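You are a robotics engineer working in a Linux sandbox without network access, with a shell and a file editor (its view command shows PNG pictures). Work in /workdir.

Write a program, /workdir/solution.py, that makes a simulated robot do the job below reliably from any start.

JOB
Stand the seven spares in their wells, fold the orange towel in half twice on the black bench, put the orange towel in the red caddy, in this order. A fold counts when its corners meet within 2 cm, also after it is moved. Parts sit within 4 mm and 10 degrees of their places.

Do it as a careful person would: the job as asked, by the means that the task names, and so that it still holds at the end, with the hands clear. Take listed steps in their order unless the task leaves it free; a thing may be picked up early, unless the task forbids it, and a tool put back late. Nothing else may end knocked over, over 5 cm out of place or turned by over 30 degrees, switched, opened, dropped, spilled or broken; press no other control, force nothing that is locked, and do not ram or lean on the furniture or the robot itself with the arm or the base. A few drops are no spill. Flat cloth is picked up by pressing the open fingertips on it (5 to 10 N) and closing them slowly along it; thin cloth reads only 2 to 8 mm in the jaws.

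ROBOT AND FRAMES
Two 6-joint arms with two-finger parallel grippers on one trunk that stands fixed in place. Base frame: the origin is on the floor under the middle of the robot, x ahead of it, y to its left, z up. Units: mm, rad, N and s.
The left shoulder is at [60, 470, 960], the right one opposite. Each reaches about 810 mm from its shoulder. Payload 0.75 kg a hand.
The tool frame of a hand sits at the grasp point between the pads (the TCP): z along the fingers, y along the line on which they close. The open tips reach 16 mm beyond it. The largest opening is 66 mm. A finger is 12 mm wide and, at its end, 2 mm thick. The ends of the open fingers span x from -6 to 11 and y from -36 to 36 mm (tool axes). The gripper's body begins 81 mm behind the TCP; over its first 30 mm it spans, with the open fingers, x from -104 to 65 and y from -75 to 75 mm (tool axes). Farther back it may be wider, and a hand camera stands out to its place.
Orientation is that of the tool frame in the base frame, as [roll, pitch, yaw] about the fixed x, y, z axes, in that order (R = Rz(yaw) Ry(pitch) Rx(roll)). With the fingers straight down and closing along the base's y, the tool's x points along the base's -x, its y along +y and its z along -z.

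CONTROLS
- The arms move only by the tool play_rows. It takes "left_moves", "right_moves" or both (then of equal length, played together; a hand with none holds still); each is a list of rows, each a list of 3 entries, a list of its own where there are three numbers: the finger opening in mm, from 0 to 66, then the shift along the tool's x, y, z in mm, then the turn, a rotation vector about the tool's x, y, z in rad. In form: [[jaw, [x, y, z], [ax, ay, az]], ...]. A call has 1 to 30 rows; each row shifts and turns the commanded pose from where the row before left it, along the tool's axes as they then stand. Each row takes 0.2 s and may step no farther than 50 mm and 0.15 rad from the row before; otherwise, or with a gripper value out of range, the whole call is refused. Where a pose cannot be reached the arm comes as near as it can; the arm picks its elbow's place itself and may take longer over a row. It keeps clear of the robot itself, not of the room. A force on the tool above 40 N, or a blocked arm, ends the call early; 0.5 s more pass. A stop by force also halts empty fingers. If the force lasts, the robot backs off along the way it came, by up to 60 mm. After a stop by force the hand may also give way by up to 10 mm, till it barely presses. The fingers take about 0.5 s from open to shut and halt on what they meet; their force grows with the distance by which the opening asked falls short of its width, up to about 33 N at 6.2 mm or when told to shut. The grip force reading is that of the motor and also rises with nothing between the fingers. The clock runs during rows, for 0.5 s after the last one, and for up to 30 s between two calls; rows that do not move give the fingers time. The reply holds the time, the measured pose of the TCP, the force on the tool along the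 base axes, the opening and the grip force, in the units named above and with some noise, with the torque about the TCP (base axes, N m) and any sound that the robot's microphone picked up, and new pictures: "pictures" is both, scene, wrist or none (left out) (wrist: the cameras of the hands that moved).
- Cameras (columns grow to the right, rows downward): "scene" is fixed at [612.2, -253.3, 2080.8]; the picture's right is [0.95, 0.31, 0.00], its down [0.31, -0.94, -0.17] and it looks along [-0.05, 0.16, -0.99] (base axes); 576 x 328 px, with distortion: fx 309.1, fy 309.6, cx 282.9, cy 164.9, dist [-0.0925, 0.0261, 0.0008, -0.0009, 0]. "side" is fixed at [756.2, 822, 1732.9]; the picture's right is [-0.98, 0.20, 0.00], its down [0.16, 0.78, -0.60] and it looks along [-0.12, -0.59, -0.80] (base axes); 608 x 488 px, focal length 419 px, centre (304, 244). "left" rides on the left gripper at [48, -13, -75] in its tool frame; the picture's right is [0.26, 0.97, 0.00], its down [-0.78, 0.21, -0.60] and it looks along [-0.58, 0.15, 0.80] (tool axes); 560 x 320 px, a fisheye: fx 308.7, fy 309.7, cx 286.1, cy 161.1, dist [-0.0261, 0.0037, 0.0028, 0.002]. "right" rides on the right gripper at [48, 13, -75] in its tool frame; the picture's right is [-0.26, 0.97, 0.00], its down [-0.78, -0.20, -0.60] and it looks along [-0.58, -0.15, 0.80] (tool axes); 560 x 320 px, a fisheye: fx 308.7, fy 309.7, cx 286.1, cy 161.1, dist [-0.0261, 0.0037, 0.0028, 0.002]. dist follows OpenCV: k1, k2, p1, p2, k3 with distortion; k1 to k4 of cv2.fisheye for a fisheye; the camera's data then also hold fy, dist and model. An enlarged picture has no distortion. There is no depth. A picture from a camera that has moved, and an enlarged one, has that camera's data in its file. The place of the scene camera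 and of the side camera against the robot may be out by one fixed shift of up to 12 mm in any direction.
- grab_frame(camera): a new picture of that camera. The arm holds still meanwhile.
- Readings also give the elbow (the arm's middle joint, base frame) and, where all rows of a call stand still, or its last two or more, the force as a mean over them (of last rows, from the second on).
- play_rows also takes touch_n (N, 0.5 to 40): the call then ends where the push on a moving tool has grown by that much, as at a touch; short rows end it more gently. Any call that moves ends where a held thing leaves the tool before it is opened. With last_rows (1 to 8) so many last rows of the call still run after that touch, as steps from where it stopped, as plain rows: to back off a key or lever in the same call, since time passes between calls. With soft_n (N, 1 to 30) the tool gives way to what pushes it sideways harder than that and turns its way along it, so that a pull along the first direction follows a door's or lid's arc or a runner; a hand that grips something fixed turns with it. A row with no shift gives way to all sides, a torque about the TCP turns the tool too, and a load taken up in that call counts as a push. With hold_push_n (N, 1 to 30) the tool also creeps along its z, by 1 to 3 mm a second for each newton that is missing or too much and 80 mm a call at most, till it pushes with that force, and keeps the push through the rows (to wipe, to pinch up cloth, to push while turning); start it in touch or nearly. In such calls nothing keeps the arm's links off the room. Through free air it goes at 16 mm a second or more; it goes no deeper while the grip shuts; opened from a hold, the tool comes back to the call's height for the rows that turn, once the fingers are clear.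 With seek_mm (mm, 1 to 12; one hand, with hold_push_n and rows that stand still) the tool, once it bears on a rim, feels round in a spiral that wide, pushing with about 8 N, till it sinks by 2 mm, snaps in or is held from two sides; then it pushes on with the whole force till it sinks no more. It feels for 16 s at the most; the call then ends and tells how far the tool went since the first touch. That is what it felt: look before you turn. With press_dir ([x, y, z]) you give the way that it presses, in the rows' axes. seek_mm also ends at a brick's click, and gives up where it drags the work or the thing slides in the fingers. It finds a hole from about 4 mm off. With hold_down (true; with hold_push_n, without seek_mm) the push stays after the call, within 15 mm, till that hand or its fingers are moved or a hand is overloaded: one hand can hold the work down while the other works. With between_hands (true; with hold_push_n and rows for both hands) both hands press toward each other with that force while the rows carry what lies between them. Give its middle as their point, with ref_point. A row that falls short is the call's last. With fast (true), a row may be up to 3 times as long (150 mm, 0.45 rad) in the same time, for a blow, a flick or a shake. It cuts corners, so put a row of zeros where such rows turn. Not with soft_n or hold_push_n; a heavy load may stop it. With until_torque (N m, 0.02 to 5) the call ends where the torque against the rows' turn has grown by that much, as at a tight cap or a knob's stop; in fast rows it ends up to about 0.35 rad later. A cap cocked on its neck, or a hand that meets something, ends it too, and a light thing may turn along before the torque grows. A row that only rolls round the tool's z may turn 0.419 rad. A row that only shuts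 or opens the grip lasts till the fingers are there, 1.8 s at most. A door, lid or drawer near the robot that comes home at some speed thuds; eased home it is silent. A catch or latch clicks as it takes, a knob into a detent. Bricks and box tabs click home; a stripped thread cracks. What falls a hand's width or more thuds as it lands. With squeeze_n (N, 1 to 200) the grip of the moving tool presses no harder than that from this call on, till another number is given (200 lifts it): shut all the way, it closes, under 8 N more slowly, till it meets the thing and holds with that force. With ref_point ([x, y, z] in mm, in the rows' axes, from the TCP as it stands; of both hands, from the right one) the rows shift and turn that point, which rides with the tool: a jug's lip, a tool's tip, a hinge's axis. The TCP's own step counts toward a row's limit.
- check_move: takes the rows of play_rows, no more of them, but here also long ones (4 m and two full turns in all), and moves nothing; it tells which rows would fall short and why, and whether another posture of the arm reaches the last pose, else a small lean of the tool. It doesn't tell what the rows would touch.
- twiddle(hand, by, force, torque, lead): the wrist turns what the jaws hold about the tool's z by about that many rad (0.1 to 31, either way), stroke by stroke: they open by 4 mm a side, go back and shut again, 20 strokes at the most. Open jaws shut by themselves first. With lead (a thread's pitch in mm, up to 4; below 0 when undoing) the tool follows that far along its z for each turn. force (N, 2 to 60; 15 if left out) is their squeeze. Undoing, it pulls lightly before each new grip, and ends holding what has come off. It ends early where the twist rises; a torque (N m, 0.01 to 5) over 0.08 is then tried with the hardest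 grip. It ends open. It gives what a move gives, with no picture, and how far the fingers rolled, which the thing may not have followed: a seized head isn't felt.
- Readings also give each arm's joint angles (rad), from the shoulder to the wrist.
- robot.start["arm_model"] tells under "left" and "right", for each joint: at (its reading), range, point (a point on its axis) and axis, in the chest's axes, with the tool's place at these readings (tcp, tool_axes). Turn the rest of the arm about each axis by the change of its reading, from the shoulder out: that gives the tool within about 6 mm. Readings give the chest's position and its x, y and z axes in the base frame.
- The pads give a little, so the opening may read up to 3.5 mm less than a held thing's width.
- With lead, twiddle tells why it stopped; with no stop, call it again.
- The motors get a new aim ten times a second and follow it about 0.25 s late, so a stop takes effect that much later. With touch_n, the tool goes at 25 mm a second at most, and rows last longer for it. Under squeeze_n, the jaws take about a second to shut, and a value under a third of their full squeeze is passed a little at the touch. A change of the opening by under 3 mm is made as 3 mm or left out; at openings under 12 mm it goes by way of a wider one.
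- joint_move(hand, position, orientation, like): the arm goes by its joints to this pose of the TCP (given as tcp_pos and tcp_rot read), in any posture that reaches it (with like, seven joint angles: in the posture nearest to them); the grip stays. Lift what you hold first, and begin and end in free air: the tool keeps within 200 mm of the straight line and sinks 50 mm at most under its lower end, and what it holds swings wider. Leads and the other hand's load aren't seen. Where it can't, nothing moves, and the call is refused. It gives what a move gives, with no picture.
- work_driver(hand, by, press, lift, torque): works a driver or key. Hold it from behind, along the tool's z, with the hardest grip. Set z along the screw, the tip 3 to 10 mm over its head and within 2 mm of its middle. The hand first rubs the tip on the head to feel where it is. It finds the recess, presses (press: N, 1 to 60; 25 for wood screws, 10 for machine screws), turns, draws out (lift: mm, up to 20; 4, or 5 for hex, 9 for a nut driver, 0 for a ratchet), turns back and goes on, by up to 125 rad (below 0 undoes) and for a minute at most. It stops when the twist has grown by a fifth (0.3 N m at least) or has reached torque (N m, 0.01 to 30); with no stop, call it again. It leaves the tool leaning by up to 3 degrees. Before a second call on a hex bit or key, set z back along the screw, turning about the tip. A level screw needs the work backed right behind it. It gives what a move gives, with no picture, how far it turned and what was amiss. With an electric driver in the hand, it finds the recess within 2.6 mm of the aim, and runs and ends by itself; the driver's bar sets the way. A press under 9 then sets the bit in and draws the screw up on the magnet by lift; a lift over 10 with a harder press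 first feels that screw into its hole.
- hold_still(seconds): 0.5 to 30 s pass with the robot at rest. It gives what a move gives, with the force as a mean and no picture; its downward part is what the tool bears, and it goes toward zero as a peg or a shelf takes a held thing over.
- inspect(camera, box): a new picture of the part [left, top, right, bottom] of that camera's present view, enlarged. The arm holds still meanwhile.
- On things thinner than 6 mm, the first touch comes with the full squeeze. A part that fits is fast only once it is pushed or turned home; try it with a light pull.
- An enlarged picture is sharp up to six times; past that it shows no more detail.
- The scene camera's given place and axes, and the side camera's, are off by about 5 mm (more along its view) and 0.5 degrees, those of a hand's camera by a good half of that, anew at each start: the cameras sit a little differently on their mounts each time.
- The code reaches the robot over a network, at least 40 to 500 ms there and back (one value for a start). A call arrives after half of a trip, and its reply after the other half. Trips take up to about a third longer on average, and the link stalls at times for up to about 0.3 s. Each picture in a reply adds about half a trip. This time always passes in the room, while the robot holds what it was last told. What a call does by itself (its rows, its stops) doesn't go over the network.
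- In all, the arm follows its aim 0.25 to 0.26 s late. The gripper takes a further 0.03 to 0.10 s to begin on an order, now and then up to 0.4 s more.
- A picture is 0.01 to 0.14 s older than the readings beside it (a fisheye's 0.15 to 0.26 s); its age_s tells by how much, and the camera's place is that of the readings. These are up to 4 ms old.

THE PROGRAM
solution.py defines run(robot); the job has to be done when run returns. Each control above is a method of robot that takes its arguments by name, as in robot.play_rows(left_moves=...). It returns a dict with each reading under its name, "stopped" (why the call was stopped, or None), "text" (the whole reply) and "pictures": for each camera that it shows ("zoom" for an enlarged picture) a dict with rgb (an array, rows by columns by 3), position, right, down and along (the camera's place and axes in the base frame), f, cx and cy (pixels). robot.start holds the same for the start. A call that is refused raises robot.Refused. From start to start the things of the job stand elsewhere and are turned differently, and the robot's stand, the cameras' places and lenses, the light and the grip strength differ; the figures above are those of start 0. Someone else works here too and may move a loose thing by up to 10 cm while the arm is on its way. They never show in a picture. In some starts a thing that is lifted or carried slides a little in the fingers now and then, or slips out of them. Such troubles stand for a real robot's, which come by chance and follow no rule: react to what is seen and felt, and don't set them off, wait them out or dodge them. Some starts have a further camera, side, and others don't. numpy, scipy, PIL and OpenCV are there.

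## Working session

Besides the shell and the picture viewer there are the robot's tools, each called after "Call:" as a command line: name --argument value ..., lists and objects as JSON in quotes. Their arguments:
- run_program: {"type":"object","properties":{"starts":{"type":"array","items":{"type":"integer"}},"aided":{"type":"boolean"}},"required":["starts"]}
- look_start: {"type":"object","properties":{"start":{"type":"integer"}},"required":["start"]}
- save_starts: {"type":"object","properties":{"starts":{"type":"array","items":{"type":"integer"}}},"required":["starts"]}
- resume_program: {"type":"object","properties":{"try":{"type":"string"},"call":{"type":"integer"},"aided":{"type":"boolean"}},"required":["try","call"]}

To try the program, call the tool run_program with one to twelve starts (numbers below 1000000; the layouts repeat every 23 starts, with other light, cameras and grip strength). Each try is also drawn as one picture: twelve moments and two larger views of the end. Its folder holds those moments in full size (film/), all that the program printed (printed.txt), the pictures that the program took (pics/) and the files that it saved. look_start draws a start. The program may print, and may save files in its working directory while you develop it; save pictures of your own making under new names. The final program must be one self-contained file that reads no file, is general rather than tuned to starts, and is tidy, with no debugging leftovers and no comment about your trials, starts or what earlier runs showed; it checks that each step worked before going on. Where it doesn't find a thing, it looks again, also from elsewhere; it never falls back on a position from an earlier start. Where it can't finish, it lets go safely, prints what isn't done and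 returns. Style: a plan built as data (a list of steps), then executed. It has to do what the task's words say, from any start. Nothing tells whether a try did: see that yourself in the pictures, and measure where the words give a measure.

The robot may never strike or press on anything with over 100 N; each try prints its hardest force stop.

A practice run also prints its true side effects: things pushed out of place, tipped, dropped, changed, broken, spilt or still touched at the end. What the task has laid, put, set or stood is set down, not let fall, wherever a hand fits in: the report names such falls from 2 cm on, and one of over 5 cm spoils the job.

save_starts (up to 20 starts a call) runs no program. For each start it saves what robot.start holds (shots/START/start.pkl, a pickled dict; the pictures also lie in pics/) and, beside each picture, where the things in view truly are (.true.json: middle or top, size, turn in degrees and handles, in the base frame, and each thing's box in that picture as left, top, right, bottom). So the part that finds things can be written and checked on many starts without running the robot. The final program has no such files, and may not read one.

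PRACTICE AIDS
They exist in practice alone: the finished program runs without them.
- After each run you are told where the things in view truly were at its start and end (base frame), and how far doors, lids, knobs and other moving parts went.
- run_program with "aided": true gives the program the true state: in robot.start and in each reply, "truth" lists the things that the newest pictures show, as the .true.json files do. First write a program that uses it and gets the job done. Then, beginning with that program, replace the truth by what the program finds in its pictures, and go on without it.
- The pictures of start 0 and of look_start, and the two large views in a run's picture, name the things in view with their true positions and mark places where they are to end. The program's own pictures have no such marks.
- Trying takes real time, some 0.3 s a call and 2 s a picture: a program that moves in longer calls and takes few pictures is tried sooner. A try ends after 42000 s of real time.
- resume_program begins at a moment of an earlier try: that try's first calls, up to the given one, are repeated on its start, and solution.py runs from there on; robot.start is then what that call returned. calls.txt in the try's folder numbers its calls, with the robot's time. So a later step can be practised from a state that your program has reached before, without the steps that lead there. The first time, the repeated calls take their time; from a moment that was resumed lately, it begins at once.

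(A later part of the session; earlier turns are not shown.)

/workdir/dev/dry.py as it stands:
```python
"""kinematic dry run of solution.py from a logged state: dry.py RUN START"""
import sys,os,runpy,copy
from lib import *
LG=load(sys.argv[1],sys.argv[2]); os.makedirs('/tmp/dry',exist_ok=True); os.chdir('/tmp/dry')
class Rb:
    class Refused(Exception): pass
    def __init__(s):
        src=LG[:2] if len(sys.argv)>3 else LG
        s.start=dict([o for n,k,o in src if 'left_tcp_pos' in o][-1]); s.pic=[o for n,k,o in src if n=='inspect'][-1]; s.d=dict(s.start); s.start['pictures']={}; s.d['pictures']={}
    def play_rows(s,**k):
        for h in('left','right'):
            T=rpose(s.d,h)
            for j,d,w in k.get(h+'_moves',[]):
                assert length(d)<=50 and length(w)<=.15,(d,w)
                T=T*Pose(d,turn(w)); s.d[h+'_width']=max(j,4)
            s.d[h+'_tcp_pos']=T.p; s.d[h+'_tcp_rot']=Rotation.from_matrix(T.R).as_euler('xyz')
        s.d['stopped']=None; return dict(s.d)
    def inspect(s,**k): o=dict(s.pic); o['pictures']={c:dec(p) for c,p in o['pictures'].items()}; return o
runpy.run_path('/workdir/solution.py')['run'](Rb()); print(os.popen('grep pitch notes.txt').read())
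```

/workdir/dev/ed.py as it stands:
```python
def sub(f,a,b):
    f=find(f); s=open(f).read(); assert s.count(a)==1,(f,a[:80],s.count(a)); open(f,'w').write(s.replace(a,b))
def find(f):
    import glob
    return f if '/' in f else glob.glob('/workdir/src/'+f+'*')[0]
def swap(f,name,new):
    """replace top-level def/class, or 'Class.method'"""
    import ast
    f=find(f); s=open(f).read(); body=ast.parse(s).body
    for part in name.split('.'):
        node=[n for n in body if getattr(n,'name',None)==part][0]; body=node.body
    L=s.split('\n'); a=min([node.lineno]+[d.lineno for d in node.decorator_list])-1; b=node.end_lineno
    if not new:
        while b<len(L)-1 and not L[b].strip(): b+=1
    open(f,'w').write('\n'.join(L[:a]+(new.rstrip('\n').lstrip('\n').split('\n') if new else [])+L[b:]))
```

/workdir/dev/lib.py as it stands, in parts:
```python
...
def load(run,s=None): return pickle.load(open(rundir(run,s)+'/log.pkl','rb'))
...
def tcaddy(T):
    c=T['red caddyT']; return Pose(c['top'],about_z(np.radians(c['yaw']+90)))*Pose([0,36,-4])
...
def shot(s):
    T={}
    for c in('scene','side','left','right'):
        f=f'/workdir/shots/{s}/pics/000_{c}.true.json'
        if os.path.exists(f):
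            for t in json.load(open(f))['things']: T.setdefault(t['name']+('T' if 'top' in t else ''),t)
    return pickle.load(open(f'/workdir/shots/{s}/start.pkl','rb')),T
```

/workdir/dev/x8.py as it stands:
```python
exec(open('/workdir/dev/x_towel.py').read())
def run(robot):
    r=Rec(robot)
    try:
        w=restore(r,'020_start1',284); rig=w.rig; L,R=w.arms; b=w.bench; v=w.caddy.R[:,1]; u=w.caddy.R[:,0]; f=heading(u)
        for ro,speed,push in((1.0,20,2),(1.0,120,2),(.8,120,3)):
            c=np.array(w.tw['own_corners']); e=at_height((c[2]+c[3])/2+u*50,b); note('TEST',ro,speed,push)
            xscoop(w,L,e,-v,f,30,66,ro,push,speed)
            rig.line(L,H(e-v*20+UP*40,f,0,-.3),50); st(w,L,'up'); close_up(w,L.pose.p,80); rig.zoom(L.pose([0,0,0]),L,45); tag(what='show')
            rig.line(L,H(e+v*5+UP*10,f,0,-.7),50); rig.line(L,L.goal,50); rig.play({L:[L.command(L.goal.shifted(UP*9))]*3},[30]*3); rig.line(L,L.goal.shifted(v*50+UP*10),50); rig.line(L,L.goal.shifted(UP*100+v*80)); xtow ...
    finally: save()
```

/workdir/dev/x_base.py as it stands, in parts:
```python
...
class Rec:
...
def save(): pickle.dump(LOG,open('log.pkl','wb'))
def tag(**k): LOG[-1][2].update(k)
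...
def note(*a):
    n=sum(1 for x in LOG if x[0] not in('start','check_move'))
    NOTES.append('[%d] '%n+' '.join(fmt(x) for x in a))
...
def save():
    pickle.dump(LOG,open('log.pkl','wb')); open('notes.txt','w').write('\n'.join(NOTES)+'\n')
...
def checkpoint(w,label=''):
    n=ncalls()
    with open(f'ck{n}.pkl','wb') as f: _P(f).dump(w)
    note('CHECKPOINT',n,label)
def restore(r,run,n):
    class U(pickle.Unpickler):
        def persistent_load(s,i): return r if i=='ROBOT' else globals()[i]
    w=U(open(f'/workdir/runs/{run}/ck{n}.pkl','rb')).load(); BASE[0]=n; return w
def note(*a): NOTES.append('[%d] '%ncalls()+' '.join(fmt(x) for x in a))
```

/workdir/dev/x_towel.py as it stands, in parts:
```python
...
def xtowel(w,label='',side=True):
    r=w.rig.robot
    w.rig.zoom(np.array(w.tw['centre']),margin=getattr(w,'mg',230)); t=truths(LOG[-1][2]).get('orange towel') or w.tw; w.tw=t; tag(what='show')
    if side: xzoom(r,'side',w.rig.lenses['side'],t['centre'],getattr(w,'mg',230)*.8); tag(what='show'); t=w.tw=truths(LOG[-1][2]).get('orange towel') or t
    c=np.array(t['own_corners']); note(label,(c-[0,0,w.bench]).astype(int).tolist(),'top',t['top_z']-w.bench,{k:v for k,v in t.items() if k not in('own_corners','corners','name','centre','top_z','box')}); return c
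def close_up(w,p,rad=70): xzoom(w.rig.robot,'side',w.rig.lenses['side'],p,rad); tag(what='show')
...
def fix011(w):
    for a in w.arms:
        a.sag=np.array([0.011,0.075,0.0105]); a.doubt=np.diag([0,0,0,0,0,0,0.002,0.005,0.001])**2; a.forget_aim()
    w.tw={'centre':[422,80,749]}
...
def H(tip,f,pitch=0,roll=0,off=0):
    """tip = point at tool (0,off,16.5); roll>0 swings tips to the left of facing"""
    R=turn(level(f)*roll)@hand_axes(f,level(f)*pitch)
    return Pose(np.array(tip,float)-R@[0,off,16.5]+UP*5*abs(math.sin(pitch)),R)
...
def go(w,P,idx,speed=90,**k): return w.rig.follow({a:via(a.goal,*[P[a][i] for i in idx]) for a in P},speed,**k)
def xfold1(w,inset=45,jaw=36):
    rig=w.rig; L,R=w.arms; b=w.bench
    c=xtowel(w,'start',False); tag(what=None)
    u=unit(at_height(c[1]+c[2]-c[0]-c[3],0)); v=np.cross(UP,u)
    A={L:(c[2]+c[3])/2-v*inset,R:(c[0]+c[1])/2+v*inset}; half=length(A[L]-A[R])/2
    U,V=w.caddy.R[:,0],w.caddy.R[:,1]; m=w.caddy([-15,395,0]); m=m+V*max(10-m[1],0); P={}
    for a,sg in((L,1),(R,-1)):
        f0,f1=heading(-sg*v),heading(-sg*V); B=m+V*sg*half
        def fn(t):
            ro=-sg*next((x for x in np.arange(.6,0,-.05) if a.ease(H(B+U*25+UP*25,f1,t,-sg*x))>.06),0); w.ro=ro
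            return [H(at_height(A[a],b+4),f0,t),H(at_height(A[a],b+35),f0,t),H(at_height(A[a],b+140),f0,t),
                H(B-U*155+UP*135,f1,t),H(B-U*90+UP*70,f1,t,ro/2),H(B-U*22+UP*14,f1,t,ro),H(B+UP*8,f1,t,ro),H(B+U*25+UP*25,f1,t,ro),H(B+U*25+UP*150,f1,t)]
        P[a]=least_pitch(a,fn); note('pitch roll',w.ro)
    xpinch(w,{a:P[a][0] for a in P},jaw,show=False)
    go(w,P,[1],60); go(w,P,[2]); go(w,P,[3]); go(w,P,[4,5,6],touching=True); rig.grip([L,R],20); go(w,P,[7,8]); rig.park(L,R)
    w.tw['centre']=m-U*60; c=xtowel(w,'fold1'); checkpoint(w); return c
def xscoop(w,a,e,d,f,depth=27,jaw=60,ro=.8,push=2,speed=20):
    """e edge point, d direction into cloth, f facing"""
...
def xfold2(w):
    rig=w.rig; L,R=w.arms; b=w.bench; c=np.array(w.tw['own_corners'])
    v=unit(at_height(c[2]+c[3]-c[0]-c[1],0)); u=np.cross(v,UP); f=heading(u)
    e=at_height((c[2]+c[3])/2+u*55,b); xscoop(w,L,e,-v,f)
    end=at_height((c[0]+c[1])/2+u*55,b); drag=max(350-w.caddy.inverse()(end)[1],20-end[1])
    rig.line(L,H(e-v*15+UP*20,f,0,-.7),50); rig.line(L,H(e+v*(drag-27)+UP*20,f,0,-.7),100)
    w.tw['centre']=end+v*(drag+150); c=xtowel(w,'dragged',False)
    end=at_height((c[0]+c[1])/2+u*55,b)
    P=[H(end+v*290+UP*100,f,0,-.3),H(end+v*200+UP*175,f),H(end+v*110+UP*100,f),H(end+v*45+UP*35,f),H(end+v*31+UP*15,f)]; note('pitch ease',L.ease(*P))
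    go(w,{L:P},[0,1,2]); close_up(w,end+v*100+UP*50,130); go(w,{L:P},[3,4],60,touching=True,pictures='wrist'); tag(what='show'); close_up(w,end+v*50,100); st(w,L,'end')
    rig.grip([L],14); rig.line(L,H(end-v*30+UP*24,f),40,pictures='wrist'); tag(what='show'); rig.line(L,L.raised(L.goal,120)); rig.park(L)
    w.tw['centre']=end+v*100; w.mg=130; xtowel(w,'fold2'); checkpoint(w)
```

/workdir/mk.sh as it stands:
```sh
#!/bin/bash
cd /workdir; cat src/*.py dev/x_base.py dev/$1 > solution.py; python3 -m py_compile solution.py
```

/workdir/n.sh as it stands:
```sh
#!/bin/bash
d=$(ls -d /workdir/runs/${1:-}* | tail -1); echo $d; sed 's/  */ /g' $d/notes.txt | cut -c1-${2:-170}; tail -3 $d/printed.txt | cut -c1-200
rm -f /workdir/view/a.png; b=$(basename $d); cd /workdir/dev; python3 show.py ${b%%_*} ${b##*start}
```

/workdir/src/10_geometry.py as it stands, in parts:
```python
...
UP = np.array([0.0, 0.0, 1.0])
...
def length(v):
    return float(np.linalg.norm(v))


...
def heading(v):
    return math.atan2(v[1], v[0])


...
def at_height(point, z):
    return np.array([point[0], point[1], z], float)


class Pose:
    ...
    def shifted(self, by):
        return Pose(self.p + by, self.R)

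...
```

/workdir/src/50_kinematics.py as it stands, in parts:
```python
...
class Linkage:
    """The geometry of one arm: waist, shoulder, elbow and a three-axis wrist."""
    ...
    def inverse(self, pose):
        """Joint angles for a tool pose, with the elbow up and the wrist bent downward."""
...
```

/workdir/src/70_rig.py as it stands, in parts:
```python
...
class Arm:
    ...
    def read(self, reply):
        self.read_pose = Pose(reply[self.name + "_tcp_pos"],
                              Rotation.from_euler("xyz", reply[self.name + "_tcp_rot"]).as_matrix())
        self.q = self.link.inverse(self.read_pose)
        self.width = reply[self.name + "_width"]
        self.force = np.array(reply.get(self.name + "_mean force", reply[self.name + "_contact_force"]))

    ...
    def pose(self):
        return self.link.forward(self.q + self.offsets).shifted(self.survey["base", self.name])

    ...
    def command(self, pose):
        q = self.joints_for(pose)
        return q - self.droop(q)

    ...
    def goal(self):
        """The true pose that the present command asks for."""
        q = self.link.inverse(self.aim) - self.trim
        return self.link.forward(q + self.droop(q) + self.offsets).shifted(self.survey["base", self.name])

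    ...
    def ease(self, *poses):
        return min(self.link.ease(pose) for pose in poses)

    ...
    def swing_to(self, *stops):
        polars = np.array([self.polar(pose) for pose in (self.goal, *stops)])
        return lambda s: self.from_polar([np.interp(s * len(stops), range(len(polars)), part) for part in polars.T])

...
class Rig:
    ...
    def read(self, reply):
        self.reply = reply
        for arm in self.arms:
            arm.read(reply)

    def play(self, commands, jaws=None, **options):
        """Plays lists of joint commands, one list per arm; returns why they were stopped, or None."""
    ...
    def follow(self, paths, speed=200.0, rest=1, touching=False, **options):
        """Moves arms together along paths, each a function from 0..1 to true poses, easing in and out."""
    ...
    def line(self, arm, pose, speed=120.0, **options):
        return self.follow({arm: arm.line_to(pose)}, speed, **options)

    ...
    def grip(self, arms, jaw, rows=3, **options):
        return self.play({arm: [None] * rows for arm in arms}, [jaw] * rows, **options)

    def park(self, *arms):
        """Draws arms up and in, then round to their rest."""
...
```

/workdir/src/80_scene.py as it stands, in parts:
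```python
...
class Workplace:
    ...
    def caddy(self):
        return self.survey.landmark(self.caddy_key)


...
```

View /workdir/start0/pics/000_scene.png

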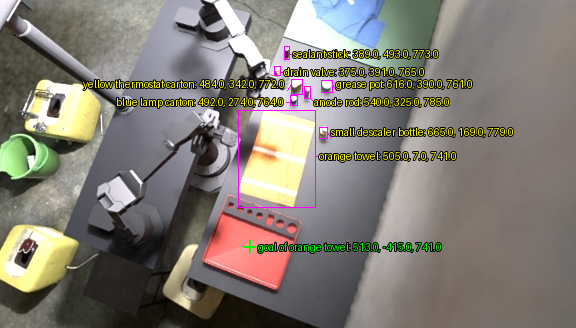

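View /workdir/start0/pics/000_side.png

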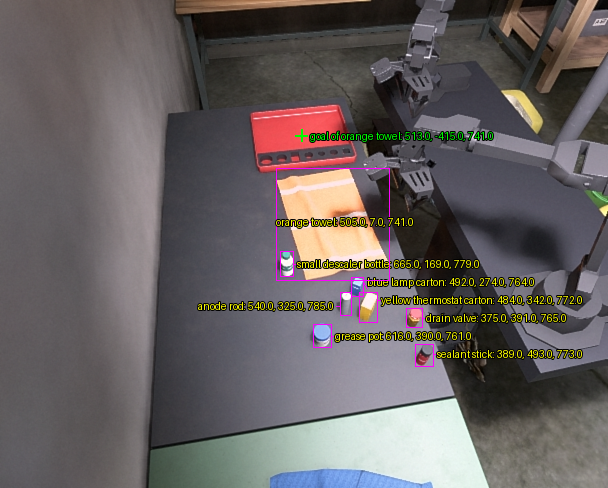

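```bash
cd /workdir && ls runs runs/020_start1 && ./n.sh 020 220 && cat dev/show.py dev/mont.py && python3 - <<'E'
import json
d=json.load(open('/workdir/shots/1/pics/000_scene.true.json'))
for t in d['things']: print(t)
E
```

```text
runs:
002_start1
004_start21
005_start0
006_start1
006_start19
006_start3
006_start4
006_start6
007_start4
008_start16
008_start21
008_start4
009_start21
010_start11
010_start22
011_start1
012_start1
013_start1
014_start1
015_start1
016_start1
017_start1
018_start1
019_start1
020_start1
021_start1

runs/020_start1:
calls.txt
ck284.pkl
ck303.pkl
film
film.png
log.pkl
notes.txt
pics
printed.txt
solution.py
/workdir/runs/020_start1
[270] start ((326 -136 0) (576 -98 3) (514 295 0) (272 259 0)) top 15.96 {'lies_open': 0.97}
[270] pitch left 0.00
[270] pitch roll -0.40
[270] pitch right 10.26
[270] pitch roll 0
[274] press left [399.5 232.8 18.4] goal [399.3 232.9 18.3] F [-1.9 2.3 9. ] w 35.00 
[274] press right [446.6 -75.5 19.8] goal [446.6 -75.4 19.8] F [-3.3 -3.9 7.9] w 35.30 
[275] STOPPED stopped in row 3 (left hand): the held thing left the tool; the commanded pose is now the measured one None
[275] closed left [400.6 232.9 18.8] goal [400.4 232.9 18.7] F [0.5 1.2 7.7] w 26.60 stopped in row 3 (left hand): the held thing left the tool; the commanded pose is now the measured one
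[275] closed right [447.3 -74.9 20.2] goal [447.4 -74.8 20.3] F [-1.1 -2.7 9.9] w 26.90 stopped in row 3 (left hand): the held thing left the tool; the commanded pose is now the measured one
[284] fold1 ((378 -145 0) (381 -107 0) (348 249 0) (344 246 5)) top 20.96 {'lies_open': 0.51}
[284] CHECKPOINT 284 
[288] down left [400.2 258.3 33.5] goal [400. 258.2 33.5] F [-2.4 1.7 4.2] w 59.30 
[288] [-1.4 15.6 -0.3]
[289] in left [407.7 221.3 33.6] goal [407.6 221.2 33.6] F [-2.8 5.1 4.6] w 59.30 
[289] [ 5.6 -21.4 -0.1]
[290] shut left [402.5 222. 23.5] goal [402.3 233. 19.7] F [ 0.3 -0.7 1.1] w 10.30 
[293] dragged ((349 4 0) (354 35 0) (343 385 7) (338 394 29)) top 38.96 {'lies_open': 0.5}
[293] pitch ease 0.23
[297] end left [407.9 55.4 37.4] goal [403.5 55.3 31.4] F [-3.2 4.9 2.8] w 10.30 
[303] fold2 ((209 147 -35) (222 171 -42) (100 289 264) (50 283 278)) top 297.96 {'lies_open': 0.21}
[303] CHECKPOINT 303 
11 wall 177.41000843048096
from lib import *
run,s=sys.argv[1],sys.argv[2]; a=int(sys.argv[3]) if len(sys.argv)>3 else 0; b=int(sys.argv[4]) if len(sys.argv)>4 else 9999
mode=sys.argv[5] if len(sys.argv)>5 else 'show'
L=load(run,s); ims=[];lab=[]; n=-1
for nm,k,o in L:
    n+=nm!='check_move'
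    if a<=n<=b and (mode!='show' or o.get('what')=='show'):
        for c,p in o['pictures'].items():
            cam=k.get('camera',c)
            if mode not in('show','all') and cam not in mode: continue
            im=dec(p)['rgb'][...,::-1]; f=min(400/im.shape[1],270/im.shape[0]); ims.append(cv2.resize(im,None,fx=f,fy=f,interpolation=cv2.INTER_AREA)); lab.append(f'{n} {cam}')
print(len(ims),'wall',sum(o.get('wall',0) for _,_,o in L))
mont(ims[:24],4,'/workdir/view/a.png',labels=lab)
import sys,cv2,numpy as np
def mont(files,cols,out,scale=1.0,labels=None):
    ims=[cv2.imread(f) if isinstance(f,str) else f for f in files]
    h=max(i.shape[0] for i in ims); w=max(i.shape[1] for i in ims)
    rows=(len(ims)+cols-1)//cols
    M=np.zeros((rows*h,cols*w,3),np.uint8)
    for k,i in enumerate(ims):
        r,c=divmod(k,cols); M[r*h:r*h+i.shape[0],c*w:c*w+i.shape[1]]=i
        lab=labels[k] if labels else ('/'.join(files[k].split('/')[-3:]) if isinstance(files[k],str) else str(k))
        cv2.putText(M,lab,(c*w+3,r*h+14),0,0.45,(0,255,255),1)
    if scale!=1: M=cv2.resize(M,None,fx=scale,fy=scale,interpolation=cv2.INTER_AREA if scale<1 else cv2.INTER_CUBIC)
    cv2.imwrite(out,M)
if __name__=='__main__':
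    mont(sys.argv[4:],int(sys.argv[2]),sys.argv[1],float(sys.argv[3]))
{'name': 'grease pot', 'centre': [610.0, 338.0, 768.0], 'size': [42.0, 42.0, 48.0], 'yaw': 177.0, 'tilt': 0, 'foot_top_z': [744.0, 792.0], 'box': [316, 99, 327, 112]}
{'name': 'small descaler bottle', 'centre': [305.0, 315.0, 786.0], 'size': [34.0, 34.0, 84.0], 'yaw': -118.0, 'tilt': 0, 'foot_top_z': [744.0, 828.0], 'box': [249, 77, 257, 90]}
{'name': 'yellow thermostat carton', 'centre': [424.0, 337.0, 779.0], 'size': [44.0, 26.0, 70.0], 'yaw': -13.0, 'tilt': 0, 'foot_top_z': [744.0, 814.0], 'box': [275, 81, 287, 97]}
{'name': 'drain valve', 'centre': [415.0, 518.0, 772.0], 'size': [28.0, 32.0, 56.0], 'yaw': 112.0, 'tilt': 0, 'foot_top_z': [744.0, 800.0], 'box': [292, 48, 299, 59]}
{'name': 'anode rod', 'centre': [431.0, 416.0, 793.0], 'size': [22.0, 22.0, 97.0], 'yaw': -47.0, 'tilt': 0, 'foot_top_z': [744.0, 841.0], 'box': [287, 67, 293, 80]}
{'name': 'sealant stick', 'centre': [583.0, 497.0, 780.0], 'size': [26.0, 26.0, 72.0], 'yaw': -133.0, 'tilt': 0, 'foot_top_z': [744.0, 816.0], 'box': [325, 63, 334, 76]}
{'name': 'blue lamp carton', 'centre': [466.0, 515.0, 772.0], 'size': [22.0, 22.0, 55.0], 'yaw': 95.0, 'tilt': 0, 'foot_top_z': [744.0, 799.0], 'box': [302, 52, 309, 63]}
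{'name': 'orange towel', 'centre': [422.0, 80.0, 749.0], 'corners': [[326.0, -136.0, 747.0], [576.0, -98.0, 750.0], [514.0, 295.0, 747.0], [272.0, 259.0, 747.0]], 'top_z': 762.0, 'own_corners': [[326.0, -136.0, 747.0], [576.0, -98.0, 750.0], [514.0, 295.0, 747.0], [272.0, 259.0, 747.0]], 'lies_open': 0.97, 'box': [216, 95, 297, 199]}
{'name': 'black bench', 'top': [631.0, 43.0, 744.0], 'size': [1180.0, 680.0], 'yaw': -85.0}
{'name': 'red caddy', 'top': [530.0, -363.0, 748.0], 'size': [218.0, 330.0], 'yaw': -85.0}
{'name': 'red caddy', 'centre': [527.0, -327.0, 759.0], 'size': [300.0, 340.0, 30.0], 'yaw': -85.0, 'tilt': 0, 'foot_top_z': [744.0, 774.0], 'box': [189, 198, 293, 297]}
```

View /workdir/view/a.png

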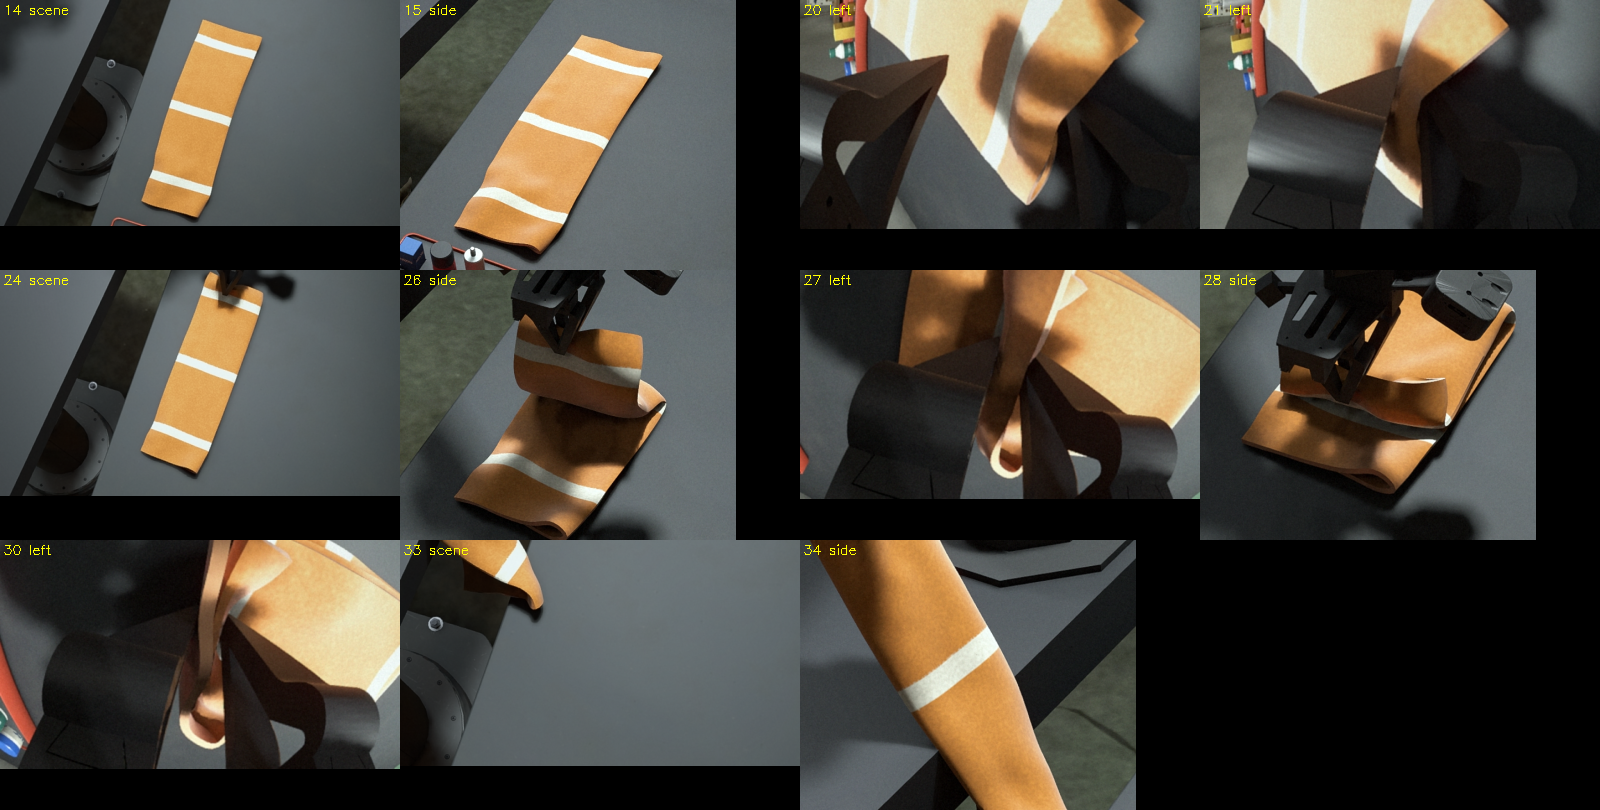

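```bash
cd /workdir/dev && python3 - <<'E'
from lib import *
for s in range(23):
    st,T=shot(s)
    c=np.array(T['orange towel']['own_corners']); C=tcaddy(T)
    print(s,[int(length((c[i]-c[(i+1)%4])[:2])) for i in range(4)],T['orange towel']['top_z']-C.p[2],T['orange towel']['lies_open'],'caddy',C.p[:2].astype(int),int(np.degrees(heading(C.R[:,0]))),'towel in caddy',C.inverse()(c.mean(0))[:2].astype(int))
L=Linkage(st['arm_model']['left'],st['chest position']); print(L.span,L.hand,L.shoulder,L.limits)
E
```

```text
0 [253, 398, 244, 398] 17.0 0.97 caddy [ 514 -379] -2 towel in caddy [-23 384]
1 [252, 397, 244, 398] 18.0 0.97 caddy [ 526 -327] 5 towel in caddy [-68 414]
2 [253, 398, 244, 399] 18.0 0.98 caddy [ 384 -378] -1 towel in caddy [  9 390]
3 [252, 397, 243, 398] 17.0 0.97 caddy [ 446 -358] -2 towel in caddy [ -1 407]
4 [253, 397, 243, 398] 17.0 0.97 caddy [ 458 -336] 1 towel in caddy [ -2 384]
5 [252, 397, 244, 399] 17.0 0.97 caddy [ 374 -379] -4 towel in caddy [ 32 398]
6 [253, 398, 244, 399] 18.0 0.97 caddy [ 427 -369] -4 towel in caddy [-35 374]
7 [252, 397, 244, 398] 17.0 0.97 caddy [ 429 -362] -2 towel in caddy [  5 379]
8 [252, 397, 244, 398] 17.0 0.97 caddy [ 523 -311] 6 towel in caddy [ -6 386]
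9 [251, 397, 243, 398] 17.0 0.98 caddy [ 489 -370] 2 towel in caddy [ 14 389]
10 [253, 398, 244, 399] 17.0 0.97 caddy [ 531 -318] 6 towel in caddy [-36 401]
11 [252, 397, 243, 398] 17.0 0.97 caddy [ 525 -359] 2 towel in caddy [ 12 384]
12 [253, 398, 244, 397] 17.0 0.97 caddy [ 394 -410] -6 towel in caddy [-43 405]
13 [252, 398, 244, 398] 17.0 0.96 caddy [ 511 -313] 5 towel in caddy [ 21 394]
14 [252, 397, 244, 398] 17.0 0.96 caddy [ 525 -313] 7 towel in caddy [-52 424]
15 [252, 397, 244, 398] 17.0 0.95 caddy [ 486 -317] 4 towel in caddy [ 30 384]
16 [253, 398, 244, 399] 17.0 0.97 caddy [ 452 -435] -4 towel in caddy [  2 387]
17 [252, 397, 243, 398] 17.0 0.97 caddy [ 462 -343] 1 towel in caddy [-15 381]
18 [252, 397, 244, 398] 17.0 0.97 caddy [ 409 -371] -4 towel in caddy [ 22 412]
19 [252, 398, 244, 398] 17.0 0.97 caddy [ 444 -418] -5 towel in caddy [-28 424]
20 [252, 397, 244, 398] 17.0 0.97 caddy [ 385 -369] -2 towel in caddy [  4 411]
21 [251, 398, 243, 398] 18.0 0.97 caddy [ 160 -978] -48 towel in caddy [-17 399]
22 [253, 398, 244, 398] 17.0 0.97 caddy [ 519 -385] 1 towel in caddy [-48 389]
605.8785372341326 199.75720415542108 [ 59.8 470.  960. ] [[-3.05  3.05]
 [-1.82  1.22]
 [ 0.03  3.11]
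 [-3.05  3.05]
 [-1.83  2.2 ]
 [-3.05  3.05]]
```

```bash
cd /workdir/dev && python3 - <<'E'
from ed import *
f='/workdir/dev/x_towel.py'
sub(f,"H(at_height(A[a],b+140),f0,t),\n                H(B-U*155+UP*135,f1,t)","H(at_height(A[a],b+170)+v*sg*3,f0,t),\n                H(B-U*175+UP*155,f1,t)")
sub(f,"B=m+V*sg*half","B=m+V*sg*(half+2)")
sub(f,"    rig.grip([L],14); rig.line(L,H(end-v*30+UP*24,f),40,pictures='wrist'); tag(what='show');","    checkpoint(w); rig.grip([L],36); close_up(w,end+v*50,100); rig.line(L,H(end-v*30+UP*28,f),40,pictures='wrist'); tag(what='show');")
open(f,'a').write('''
def xstow(w):
    rig=w.rig; L,R=w.arms; b=w.bench; c=np.array(w.tw['own_corners']); U,V=w.caddy.R[:,0],w.caddy.R[:,1]; v=w.v; u=np.cross(v,UP); f=heading(u)
    e=at_height(c.mean(0)+u*50,b); e=e+v*(np.min((c-e)@v)); xscoop(w,R,e,v,f,30,66,.9,2,60); close_up(w,e,100)
    rig.line(R,H(e+v*40+UP*30,f,0,.6),50); rig.line(R,H(e+v*110+UP*150,f,0,.1),80); rig.line(R,H(e+v*110+UP*215,f,0,.1),80);  close_up(w,R.pose.p-UP*90,130)
    F=heading(V); end=w.caddy([-30,-36+8,4])
    rig.follow({R:R.swing_to(H(e+v*40+UP*310,f,0,.3),H(w.caddy([60,0,310]),F,0,-.3),H(end+U*150+UP*200,F,0,-.3))},120); close_up(w,R.pose.p-UP*90,160)
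    P=[H(end+U*170+UP*160,F,0,-.3),H(end+U*100+UP*90,F,0,-.4),H(end+U*30+UP*35,F,0,-.6),H(end+UP*14,F,0,-.6)]; note('pitch ease',R.ease(*P))
    go(w,{R:P},[0,1,2,3],70,touching=True); close_up(w,end+U*50,130); st(w,R,'end')
    rig.play({R:[R.command(R.goal.shifted(UP*9))]*3},[40]*3); rig.line(R,R.goal.shifted(-U*50+UP*25),50); rig.line(R,H(end-U*50+UP*150,F)); rig.park(R)
    w.tw['centre']=end+U*60; c=xtowel(w,'stowed'); note(w.caddy.inverse()(c))
''')
sub(f,"u=np.cross(v,UP); f=heading(u)\n    e=at_height((c[2]","u=np.cross(v,UP); f=heading(u); w.v=v\n    e=at_height((c[2]")
open('x8.py','w').write('''exec(open('/workdir/dev/x_towel.py').read())
def run(robot):
    r=Rec(robot)
    try:
        w=restore(r,'011_start1',269); fix011(w)
        xfold1(w); xfold2(w); xstow(w)
    finally: save()
''')
E
cd .. && ./mk.sh x8.py && cd dev && python3 dry.py 16 1 first 2>&1 | tail
```

```text
[270] pitch left 0.00
[270] pitch roll -0.40
[270] pitch right 10.26
[270] pitch roll 0
[293] pitch ease -1.06
[317] pitch ease -0.22
```

```bash
cd /workdir/dev && sed -i "s/note('pitch ease',R.ease(\*P))/note('pitch ease',[(R.ease(p),R.link.inverse(p)) for p in P])/" x_towel.py && cd .. && ./mk.sh x8.py && cd dev && python3 dry.py 16 1 first 2>&1 | tail -1
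```

```text
(no output)
```

```bash
cd /workdir/dev && python3 dry.py 16 1 first 2>&1 | tail -3
```

```text
[293] pitch ease -1.06
[317] pitch ease ((0.20 [ 0.2  0.8  0.8 -0.   1.2 -1.4]) (0.46 [ 0.2  0.5  1.5 -0.1  0.7 -1.3]) (-0.08 [ 0.3  0.4  2.1 -1.2  0.1 -0.2]) (-0.22 [ 0.3  0.5  2.2 -2.1  0.1  0.7]))
```

```bash
cd /workdir/dev && python3 - <<'E'
from ed import *
f='/workdir/dev/x_towel.py'
sub(f,"    P=[H(end+U*170+UP*160,F,0,-.3),H(end+U*100+UP*90,F,0,-.4),H(end+U*30+UP*35,F,0,-.6),H(end+UP*14,F,0,-.6)]; note('pitch ease',[(R.ease(p),R.link.inverse(p)) for p in P])",
"    ro=next(x for x in np.arange(.6,0,-.05) if R.ease(H(end-U*50+UP*20,F,0,-x),H(end+UP*14,F,0,-x))>0.03)\n    P=[H(end+U*170+UP*160,F,0,-.3),H(end+U*100+UP*90,F,0,-ro),H(end+U*30+UP*35,F,0,-ro),H(end+UP*14,F,0,-ro)]; note('pitch ease',ro,R.ease(*P))")
E
cd .. && ./mk.sh x8.py && cd dev && python3 dry.py 16 1 first 2>&1 | tail -2
```

```text
[317] pitch ease 0.35 0.14
```

Call:
resume_program --try "011_start1" --call 269 --aided true

```text
start 1: the program ran to its end; ended at 741 s after 62 calls; force stops 0; side effects: none; picture: runs/022_start1/film.png
truly, at the start (base frame, mm): grease pot middle [610.0, 338.0, 768.0], turned 177.0 degrees; small descaler bottle middle [305.0, 315.0, 786.0], turned -118.0 degrees; yellow thermostat carton middle [424.0, 337.0, 779.0], turned -13.0 degrees; drain valve middle [415.0, 518.0, 772.0], turned 112.0 degrees; anode rod middle [431.0, 416.0, 793.0], turned -47.0 degrees; sealant stick middle [583.0, 497.0, 780.0], turned -133.0 degrees; blue lamp carton middle [466.0, 515.0, 772.0], turned 95.0 degrees; orange towel middle [422.0, 80.0, 749.0], its own corners [[326.0, -136.0, 747.0], [576.0, -98.0, 750.0], [514.0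, 295.0, 747.0], [272.0, 259.0, 747.0]], 97% lying open; black bench top [631.0, 43.0, 744.0], turned -85.0 degrees; red caddy top [530.0, -363.0, 748.0], turned -85.0 degrees; red caddy middle [527.0, -327.0, 759.0], turned -85.0 degrees
truly, at the end (base frame, mm): grease pot middle [656.0, -205.0, 772.0], turned 74.0 degrees; small descaler bottle middle [604.0, -209.0, 790.0], turned 174.0 degrees; yellow thermostat carton middle [557.0, -214.0, 783.0], turned -85.0 degrees; drain valve middle [510.0, -218.0, 776.0], turned -2.0 degrees; anode rod middle [465.0, -221.0, 797.0], turned -126.0 degrees; sealant stick middle [422.0, -224.0, 784.0], turned 134.0 degrees; blue lamp carton middle [378.0, -228.0, 776.0], turned 5.0 degrees; orange towel middle [561.0, -344.0, 761.0], its own corners [[481.0, -414.0, 763.0], [493.0, -411.0, 773.0], [464.0, -410.0, 751.0], [459.0, -415.0, 757.0]], 27% lying open; black bench top [631.0, 43.0, 744.0], turned -85.0 degrees; red caddy top [531.0, -363.0, 748.0], turned -85.0 degrees
```

```bash
cd /workdir && ./n.sh 022 200
```

```text
/workdir/runs/022_start1
[270] start ((326 -136 0) (576 -98 3) (514 295 0) (272 259 0)) top 15.96 {'lies_open': 0.97}
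[270] pitch left 0.00
[270] pitch roll -0.40
[270] pitch right 10.26
[270] pitch roll 0
[274] press left [399.6 232. 18.4] goal [399.4 232.1 18.3] F [-1.7 1.8 9.1] w 35.00 
[274] press right [446.7 -75.7 19.9] goal [446.8 -75.6 19.9] F [-2.7 -3.6 7.7] w 35.00 
[275] STOPPED stopped in row 3 (right hand): the held thing left the tool; the commanded pose is now the measured one None
[276] STOPPED stopped in row 1 (right hand): the held thing left the tool; the commanded pose is now the measured one None
[277] STOPPED stopped in row 1 (right hand): the held thing left the tool; the commanded pose is now the measured one None
[278] STOPPED stopped in row 2 (right hand): the held thing left the tool; the commanded pose is now the measured one None
[279] STOPPED stopped in row 2 (left hand): the held thing left the tool; the commanded pose is now the measured one None
[280] STOPPED stopped in row 2 (left hand): the held thing left the tool; the commanded pose is now the measured one None
[280] closed left [403.1 229.7 18.6] goal [402.9 229.7 18.5] F [-3.4 2.8 8.8] w 3.60 stopped in row 2 (left hand): the held thing left the tool; the commanded pose is now the measured one
[280] closed right [448. -74. 21.1] goal [448. -73.9 21.1] F [-7. -7.6 8.9] w 8.90 stopped in row 2 (left hand): the held thing left the tool; the commanded pose is now the measured one
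[289] fold1 ((378 -146 6) (378 -136 0) (354 252 0) (348 252 5)) top 22.96 {'lies_open': 0.52}
[289] CHECKPOINT 289 
[293] down left [404.6 260.6 34. ] goal [404.5 260.5 34. ] F [-3.1 1.5 4. ] w 60.00 
[293] [-1.9 14.6 0.3]
[294] in left [413.9 226.1 33.9] goal [413.8 226. 33.9] F [-2. 5.3 4.9] w 60.20 
[294] [ 7. -19.9 0.2]
[295] shut left [408.7 222.7 28.1] goal [407.5 229.7 26.1] F [ 1.3 0.1 -0. ] w 8.20 
[298] dragged ((349 20 6) (353 19 0) (354 405 5) (347 413 20)) top 39.96 {'lies_open': 0.5}
[298] pitch ease 0.23
[302] end left [407.6 55.6 37.1] goal [403.8 54.2 31.4] F [-4.4 6. 2.7] w 7.90 
[302] CHECKPOINT 302 
[309] fold2 ((348 20 6) (353 19 0) (356 22 19) (353 7 17)) top 31.96 {'lies_open': 0.27}
[309] CHECKPOINT 309 
[313] down right [406.3 3. 37.2] goal [406.5 2.9 37. ] F [-3.3 -4.1 4.2] w 65.30 
[313] [ 3.7 -15.5 0.2]
[314] in right [403.8 46.7 37.4] goal [404. 46.6 37.3] F [-2.8 -3.7 1.1] w 65.50 
[314] [ 1.4 27.9 0.6]
[315] shut right [399.8 43.8 28. ] goal [401.5 39.2 26.1] F [-0.9 -0.6 2.7] w 8.90 
[323] pitch ease 0.35 0.14
[325] end right [ 498.1 -362.8 37.6] goal [ 492.8 -362.3 33.6] F [ 5.6 -0.5 1.6] w 8.60 
[331] stowed ((481 -414 16) (493 -411 26) (464 -410 4) (459 -415 10)) top 36.96 {'lies_open': 0.27}
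[331] [[-51.3 -78.3 17. ] [-39.1 -76.3 27. ] [-67.9 -73. 5. ] [-73.3 -77.6 11. ]]
20 wall 437.26963925361633
```

View /workdir/view/a.png

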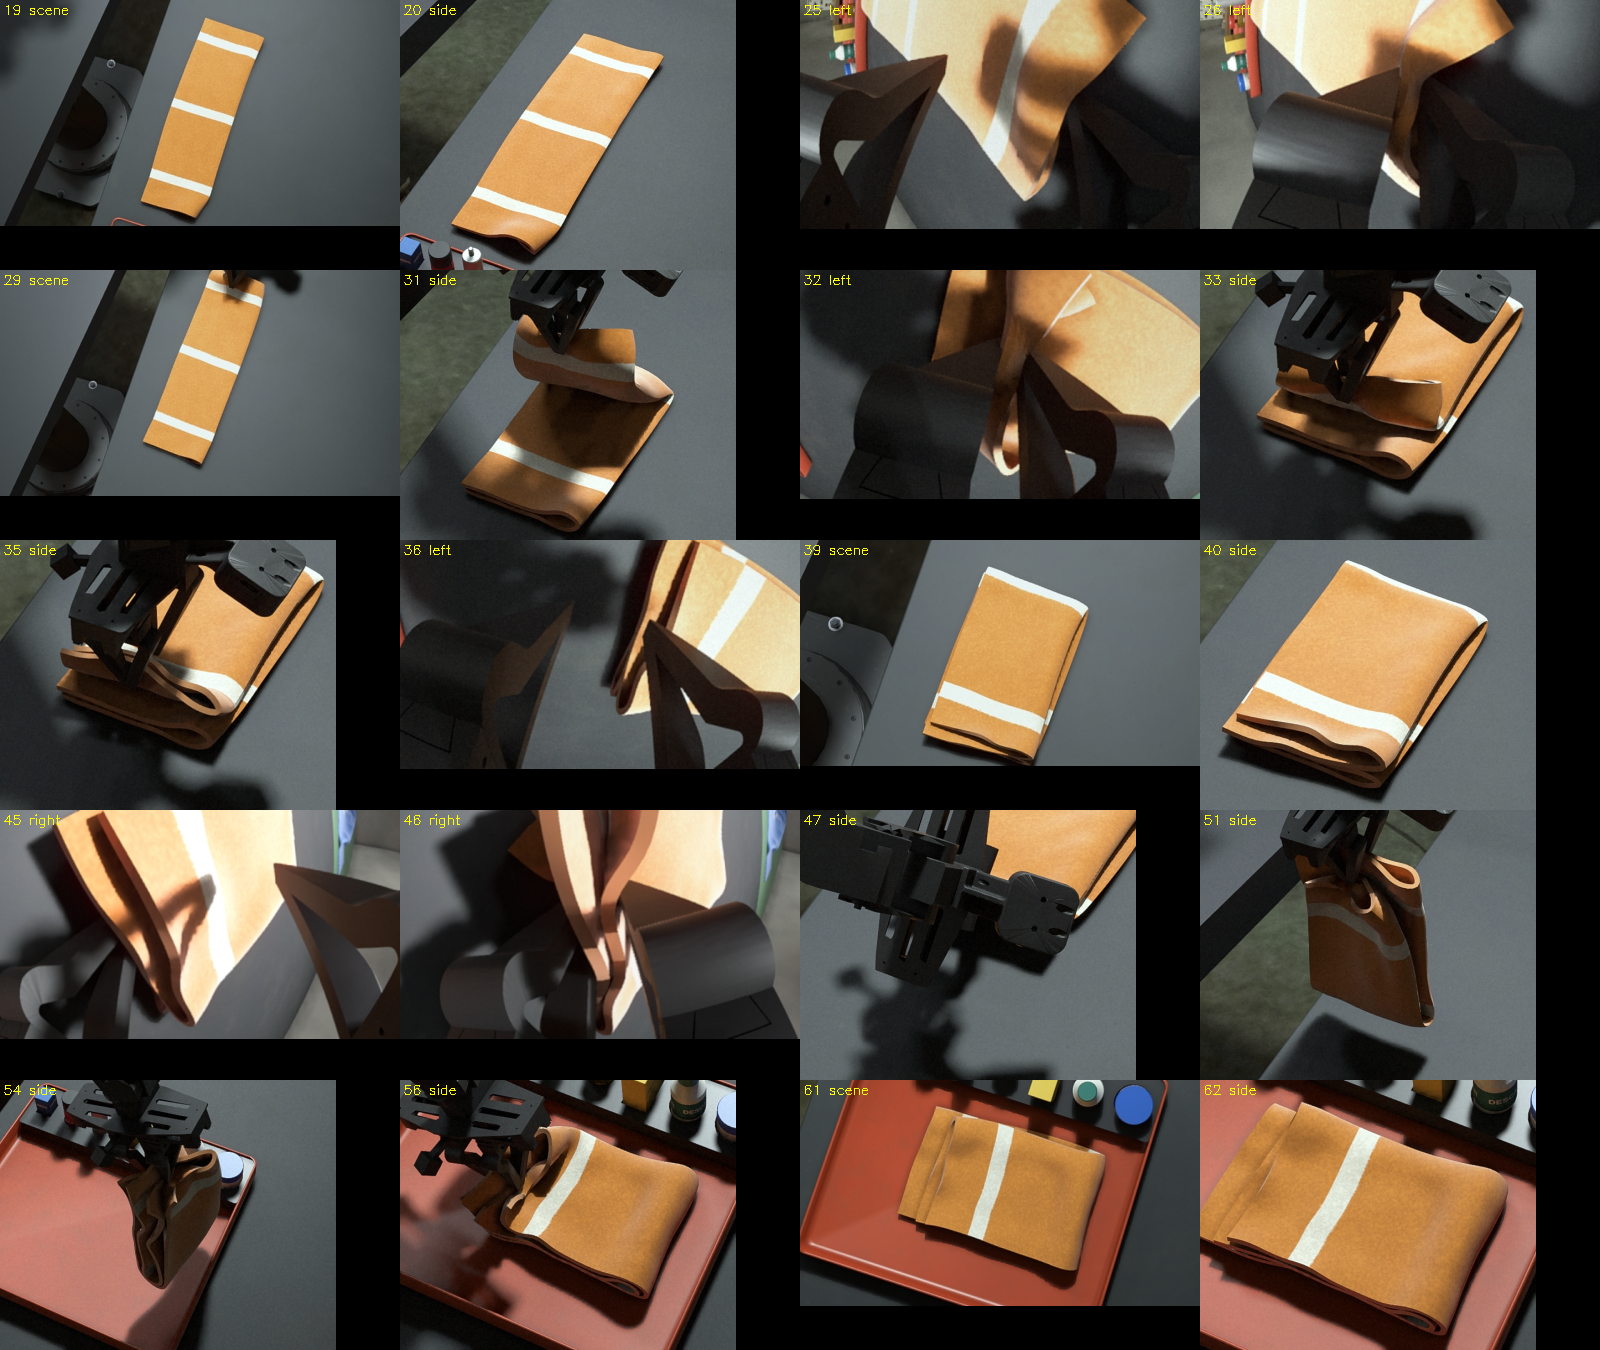

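```bash
cd /workdir/dev && python3 - <<'E'
from ed import *
f='/workdir/dev/x_towel.py'
swap(f,'xstow','''
def xstow(w):
    rig=w.rig; L,R=w.arms; b=w.bench; c=np.array(w.tw['own_corners']); U,V=w.caddy.R[:,0],w.caddy.R[:,1]; v=w.v; u=np.cross(v,UP); f=heading(u)
    e=at_height(c.mean(0)+u*50,b); e=e+v*(np.min((c-e)@v)); xscoop(w,R,e,v,f,32,66,.9,2,60)
    rig.line(R,H(e+v*40+UP*30,f,0,.6),50); rig.line(R,H(e+v*110+UP*150,f,0,.1),80); rig.line(R,H(e+v*110+UP*215,f,0,.1),80);  close_up(w,R.pose.p-UP*90,130)
    F=heading(V); end=w.caddy([25,-36-10,4])
    rig.follow({R:R.swing_to(H(e+v*40+UP*310,f,0,.2),H(w.caddy([-100,0,310]),F,0,0),H(end-U*135+UP*200,F,0,0))},120); close_up(w,R.pose.p-UP*90,160)
    ro=next(x for x in np.arange(.75,0,-.03) if R.ease(H(end+UP*14,F,0,x))>0.03)
    P=[H(end-U*150+UP*155,F,0,0),H(end-U*100+UP*95,F,0,ro/2),H(end-U*30+UP*35,F,0,ro),H(end+UP*14,F,0,ro)]; note('pitch ease',ro,R.ease(*P))
    go(w,{R:P},[0,1],70);close_up(w,end-U*50,130); go(w,{R:P},[2,3],70,touching=True); close_up(w,end-U*50,130); st(w,R,'end')
    rig.play({R:[R.command(R.goal.shifted(UP*5))]*3},[44]*3); close_up(w,end-U*50,130); rig.line(R,H(end+U*50+UP*30,F,0,ro/3),50); rig.line(R,H(end+U*50+UP*130,F)); rig.park(R)
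    w.tw['centre']=end-U*60; c=xtowel(w,'stowed'); note(w.caddy.inverse()(c))
''')
open('x8.py','w').write('''exec(open('/workdir/dev/x_towel.py').read())
def run(robot):
    r=Rec(robot)
    try:
        w=restore(r,'022_start1',309); xstow(w)
    finally: save()
''')
E
cd .. && ./mk.sh x8.py && cd dev && python3 dry.py 22 1 2>&1 | tail -3
```

```text
[321] pitch ease 0.36 0.03
```

Call:
resume_program --try "022_start1" --call 309 --aided true

```text
start 1: the program ran to its end; ended at 742 s after 23 calls; force stops 0; side effects: none; picture: runs/023_start1/film.png
truly, at the start (base frame, mm): grease pot middle [610.0, 338.0, 768.0], turned 177.0 degrees; small descaler bottle middle [305.0, 315.0, 786.0], turned -118.0 degrees; yellow thermostat carton middle [424.0, 337.0, 779.0], turned -13.0 degrees; drain valve middle [415.0, 518.0, 772.0], turned 112.0 degrees; anode rod middle [431.0, 416.0, 793.0], turned -47.0 degrees; sealant stick middle [583.0, 497.0, 780.0], turned -133.0 degrees; blue lamp carton middle [466.0, 515.0, 772.0], turned 95.0 degrees; orange towel middle [422.0, 80.0, 749.0], its own corners [[326.0, -136.0, 747.0], [576.0, -98.0, 750.0], [514.0, 295.0, 747.0], [272.0, 259.0, 747.0]], 97% lying open; black bench top [631.0, 43.0, 744.0], turned -85.0 degrees; red caddy top [530.0, -363.0, 748.0], turned -85.0 degrees; red caddy middle [527.0, -327.0, 759.0], turned -85.0 degrees
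truly, at the end (base frame, mm): grease pot middle [656.0, -205.0, 772.0], turned 75.0 degrees; small descaler bottle middle [604.0, -209.0, 790.0], turned 174.0 degrees; yellow thermostat carton middle [557.0, -214.0, 783.0], turned -85.0 degrees; drain valve middle [510.0, -218.0, 776.0], turned -2.0 degrees; anode rod middle [465.0, -221.0, 797.0], turned -126.0 degrees; sealant stick middle [422.0, -224.0, 784.0], turned 134.0 degrees; blue lamp carton middle [378.0, -228.0, 776.0], turned 5.0 degrees; orange towel middle [504.0, -371.0, 762.0], its own corners [[597.0, -419.0, 756.0], [597.0, -415.0, 751.0], [599.0, -417.0, 770.0], [613.0, -414.0, 765.0]], 26% lying open; black bench top [631.0, 43.0, 744.0], turned -85.0 degrees; red caddy top [531.0, -363.0, 748.0], turned -85.0 degrees
```

```bash
cd /workdir && ./n.sh 023 200
```

```text
/workdir/runs/023_start1
[313] down right [406.1 3.2 37.2] goal [406.3 3.1 37. ] F [-3.8 -4. 4.5] w 65.30 
[313] [ 3.5 -15.2 0.2]
[314] in right [404.3 47.9 37.4] goal [404.5 47.8 37.3] F [-2.8 -4.1 3.1] w 65.50 
[314] [ 2. 29.3 0.5]
[315] shut right [399.8 45.8 28.2] goal [401.4 41.2 26.1] F [-0.2 -0.3 2.9] w 9.10 
[321] pitch ease 0.36 0.03
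[325] end right [ 560. -374.2 39.6] goal [ 560.5 -375. 33.5] F [-8.4 -1.7 2.9] w 8.90 
[332] stowed ((597 -419 9) (597 -415 4) (599 -417 23) (613 -414 18)) top 40.96 {'lies_open': 0.26}
[332] [[ 63.9 -92.6 10. ] [ 64.3 -88.6 5. ] [ 66.1 -90.7 24. ] [ 80.3 -88.9 19. ]]
9 wall 171.06913781166077
```

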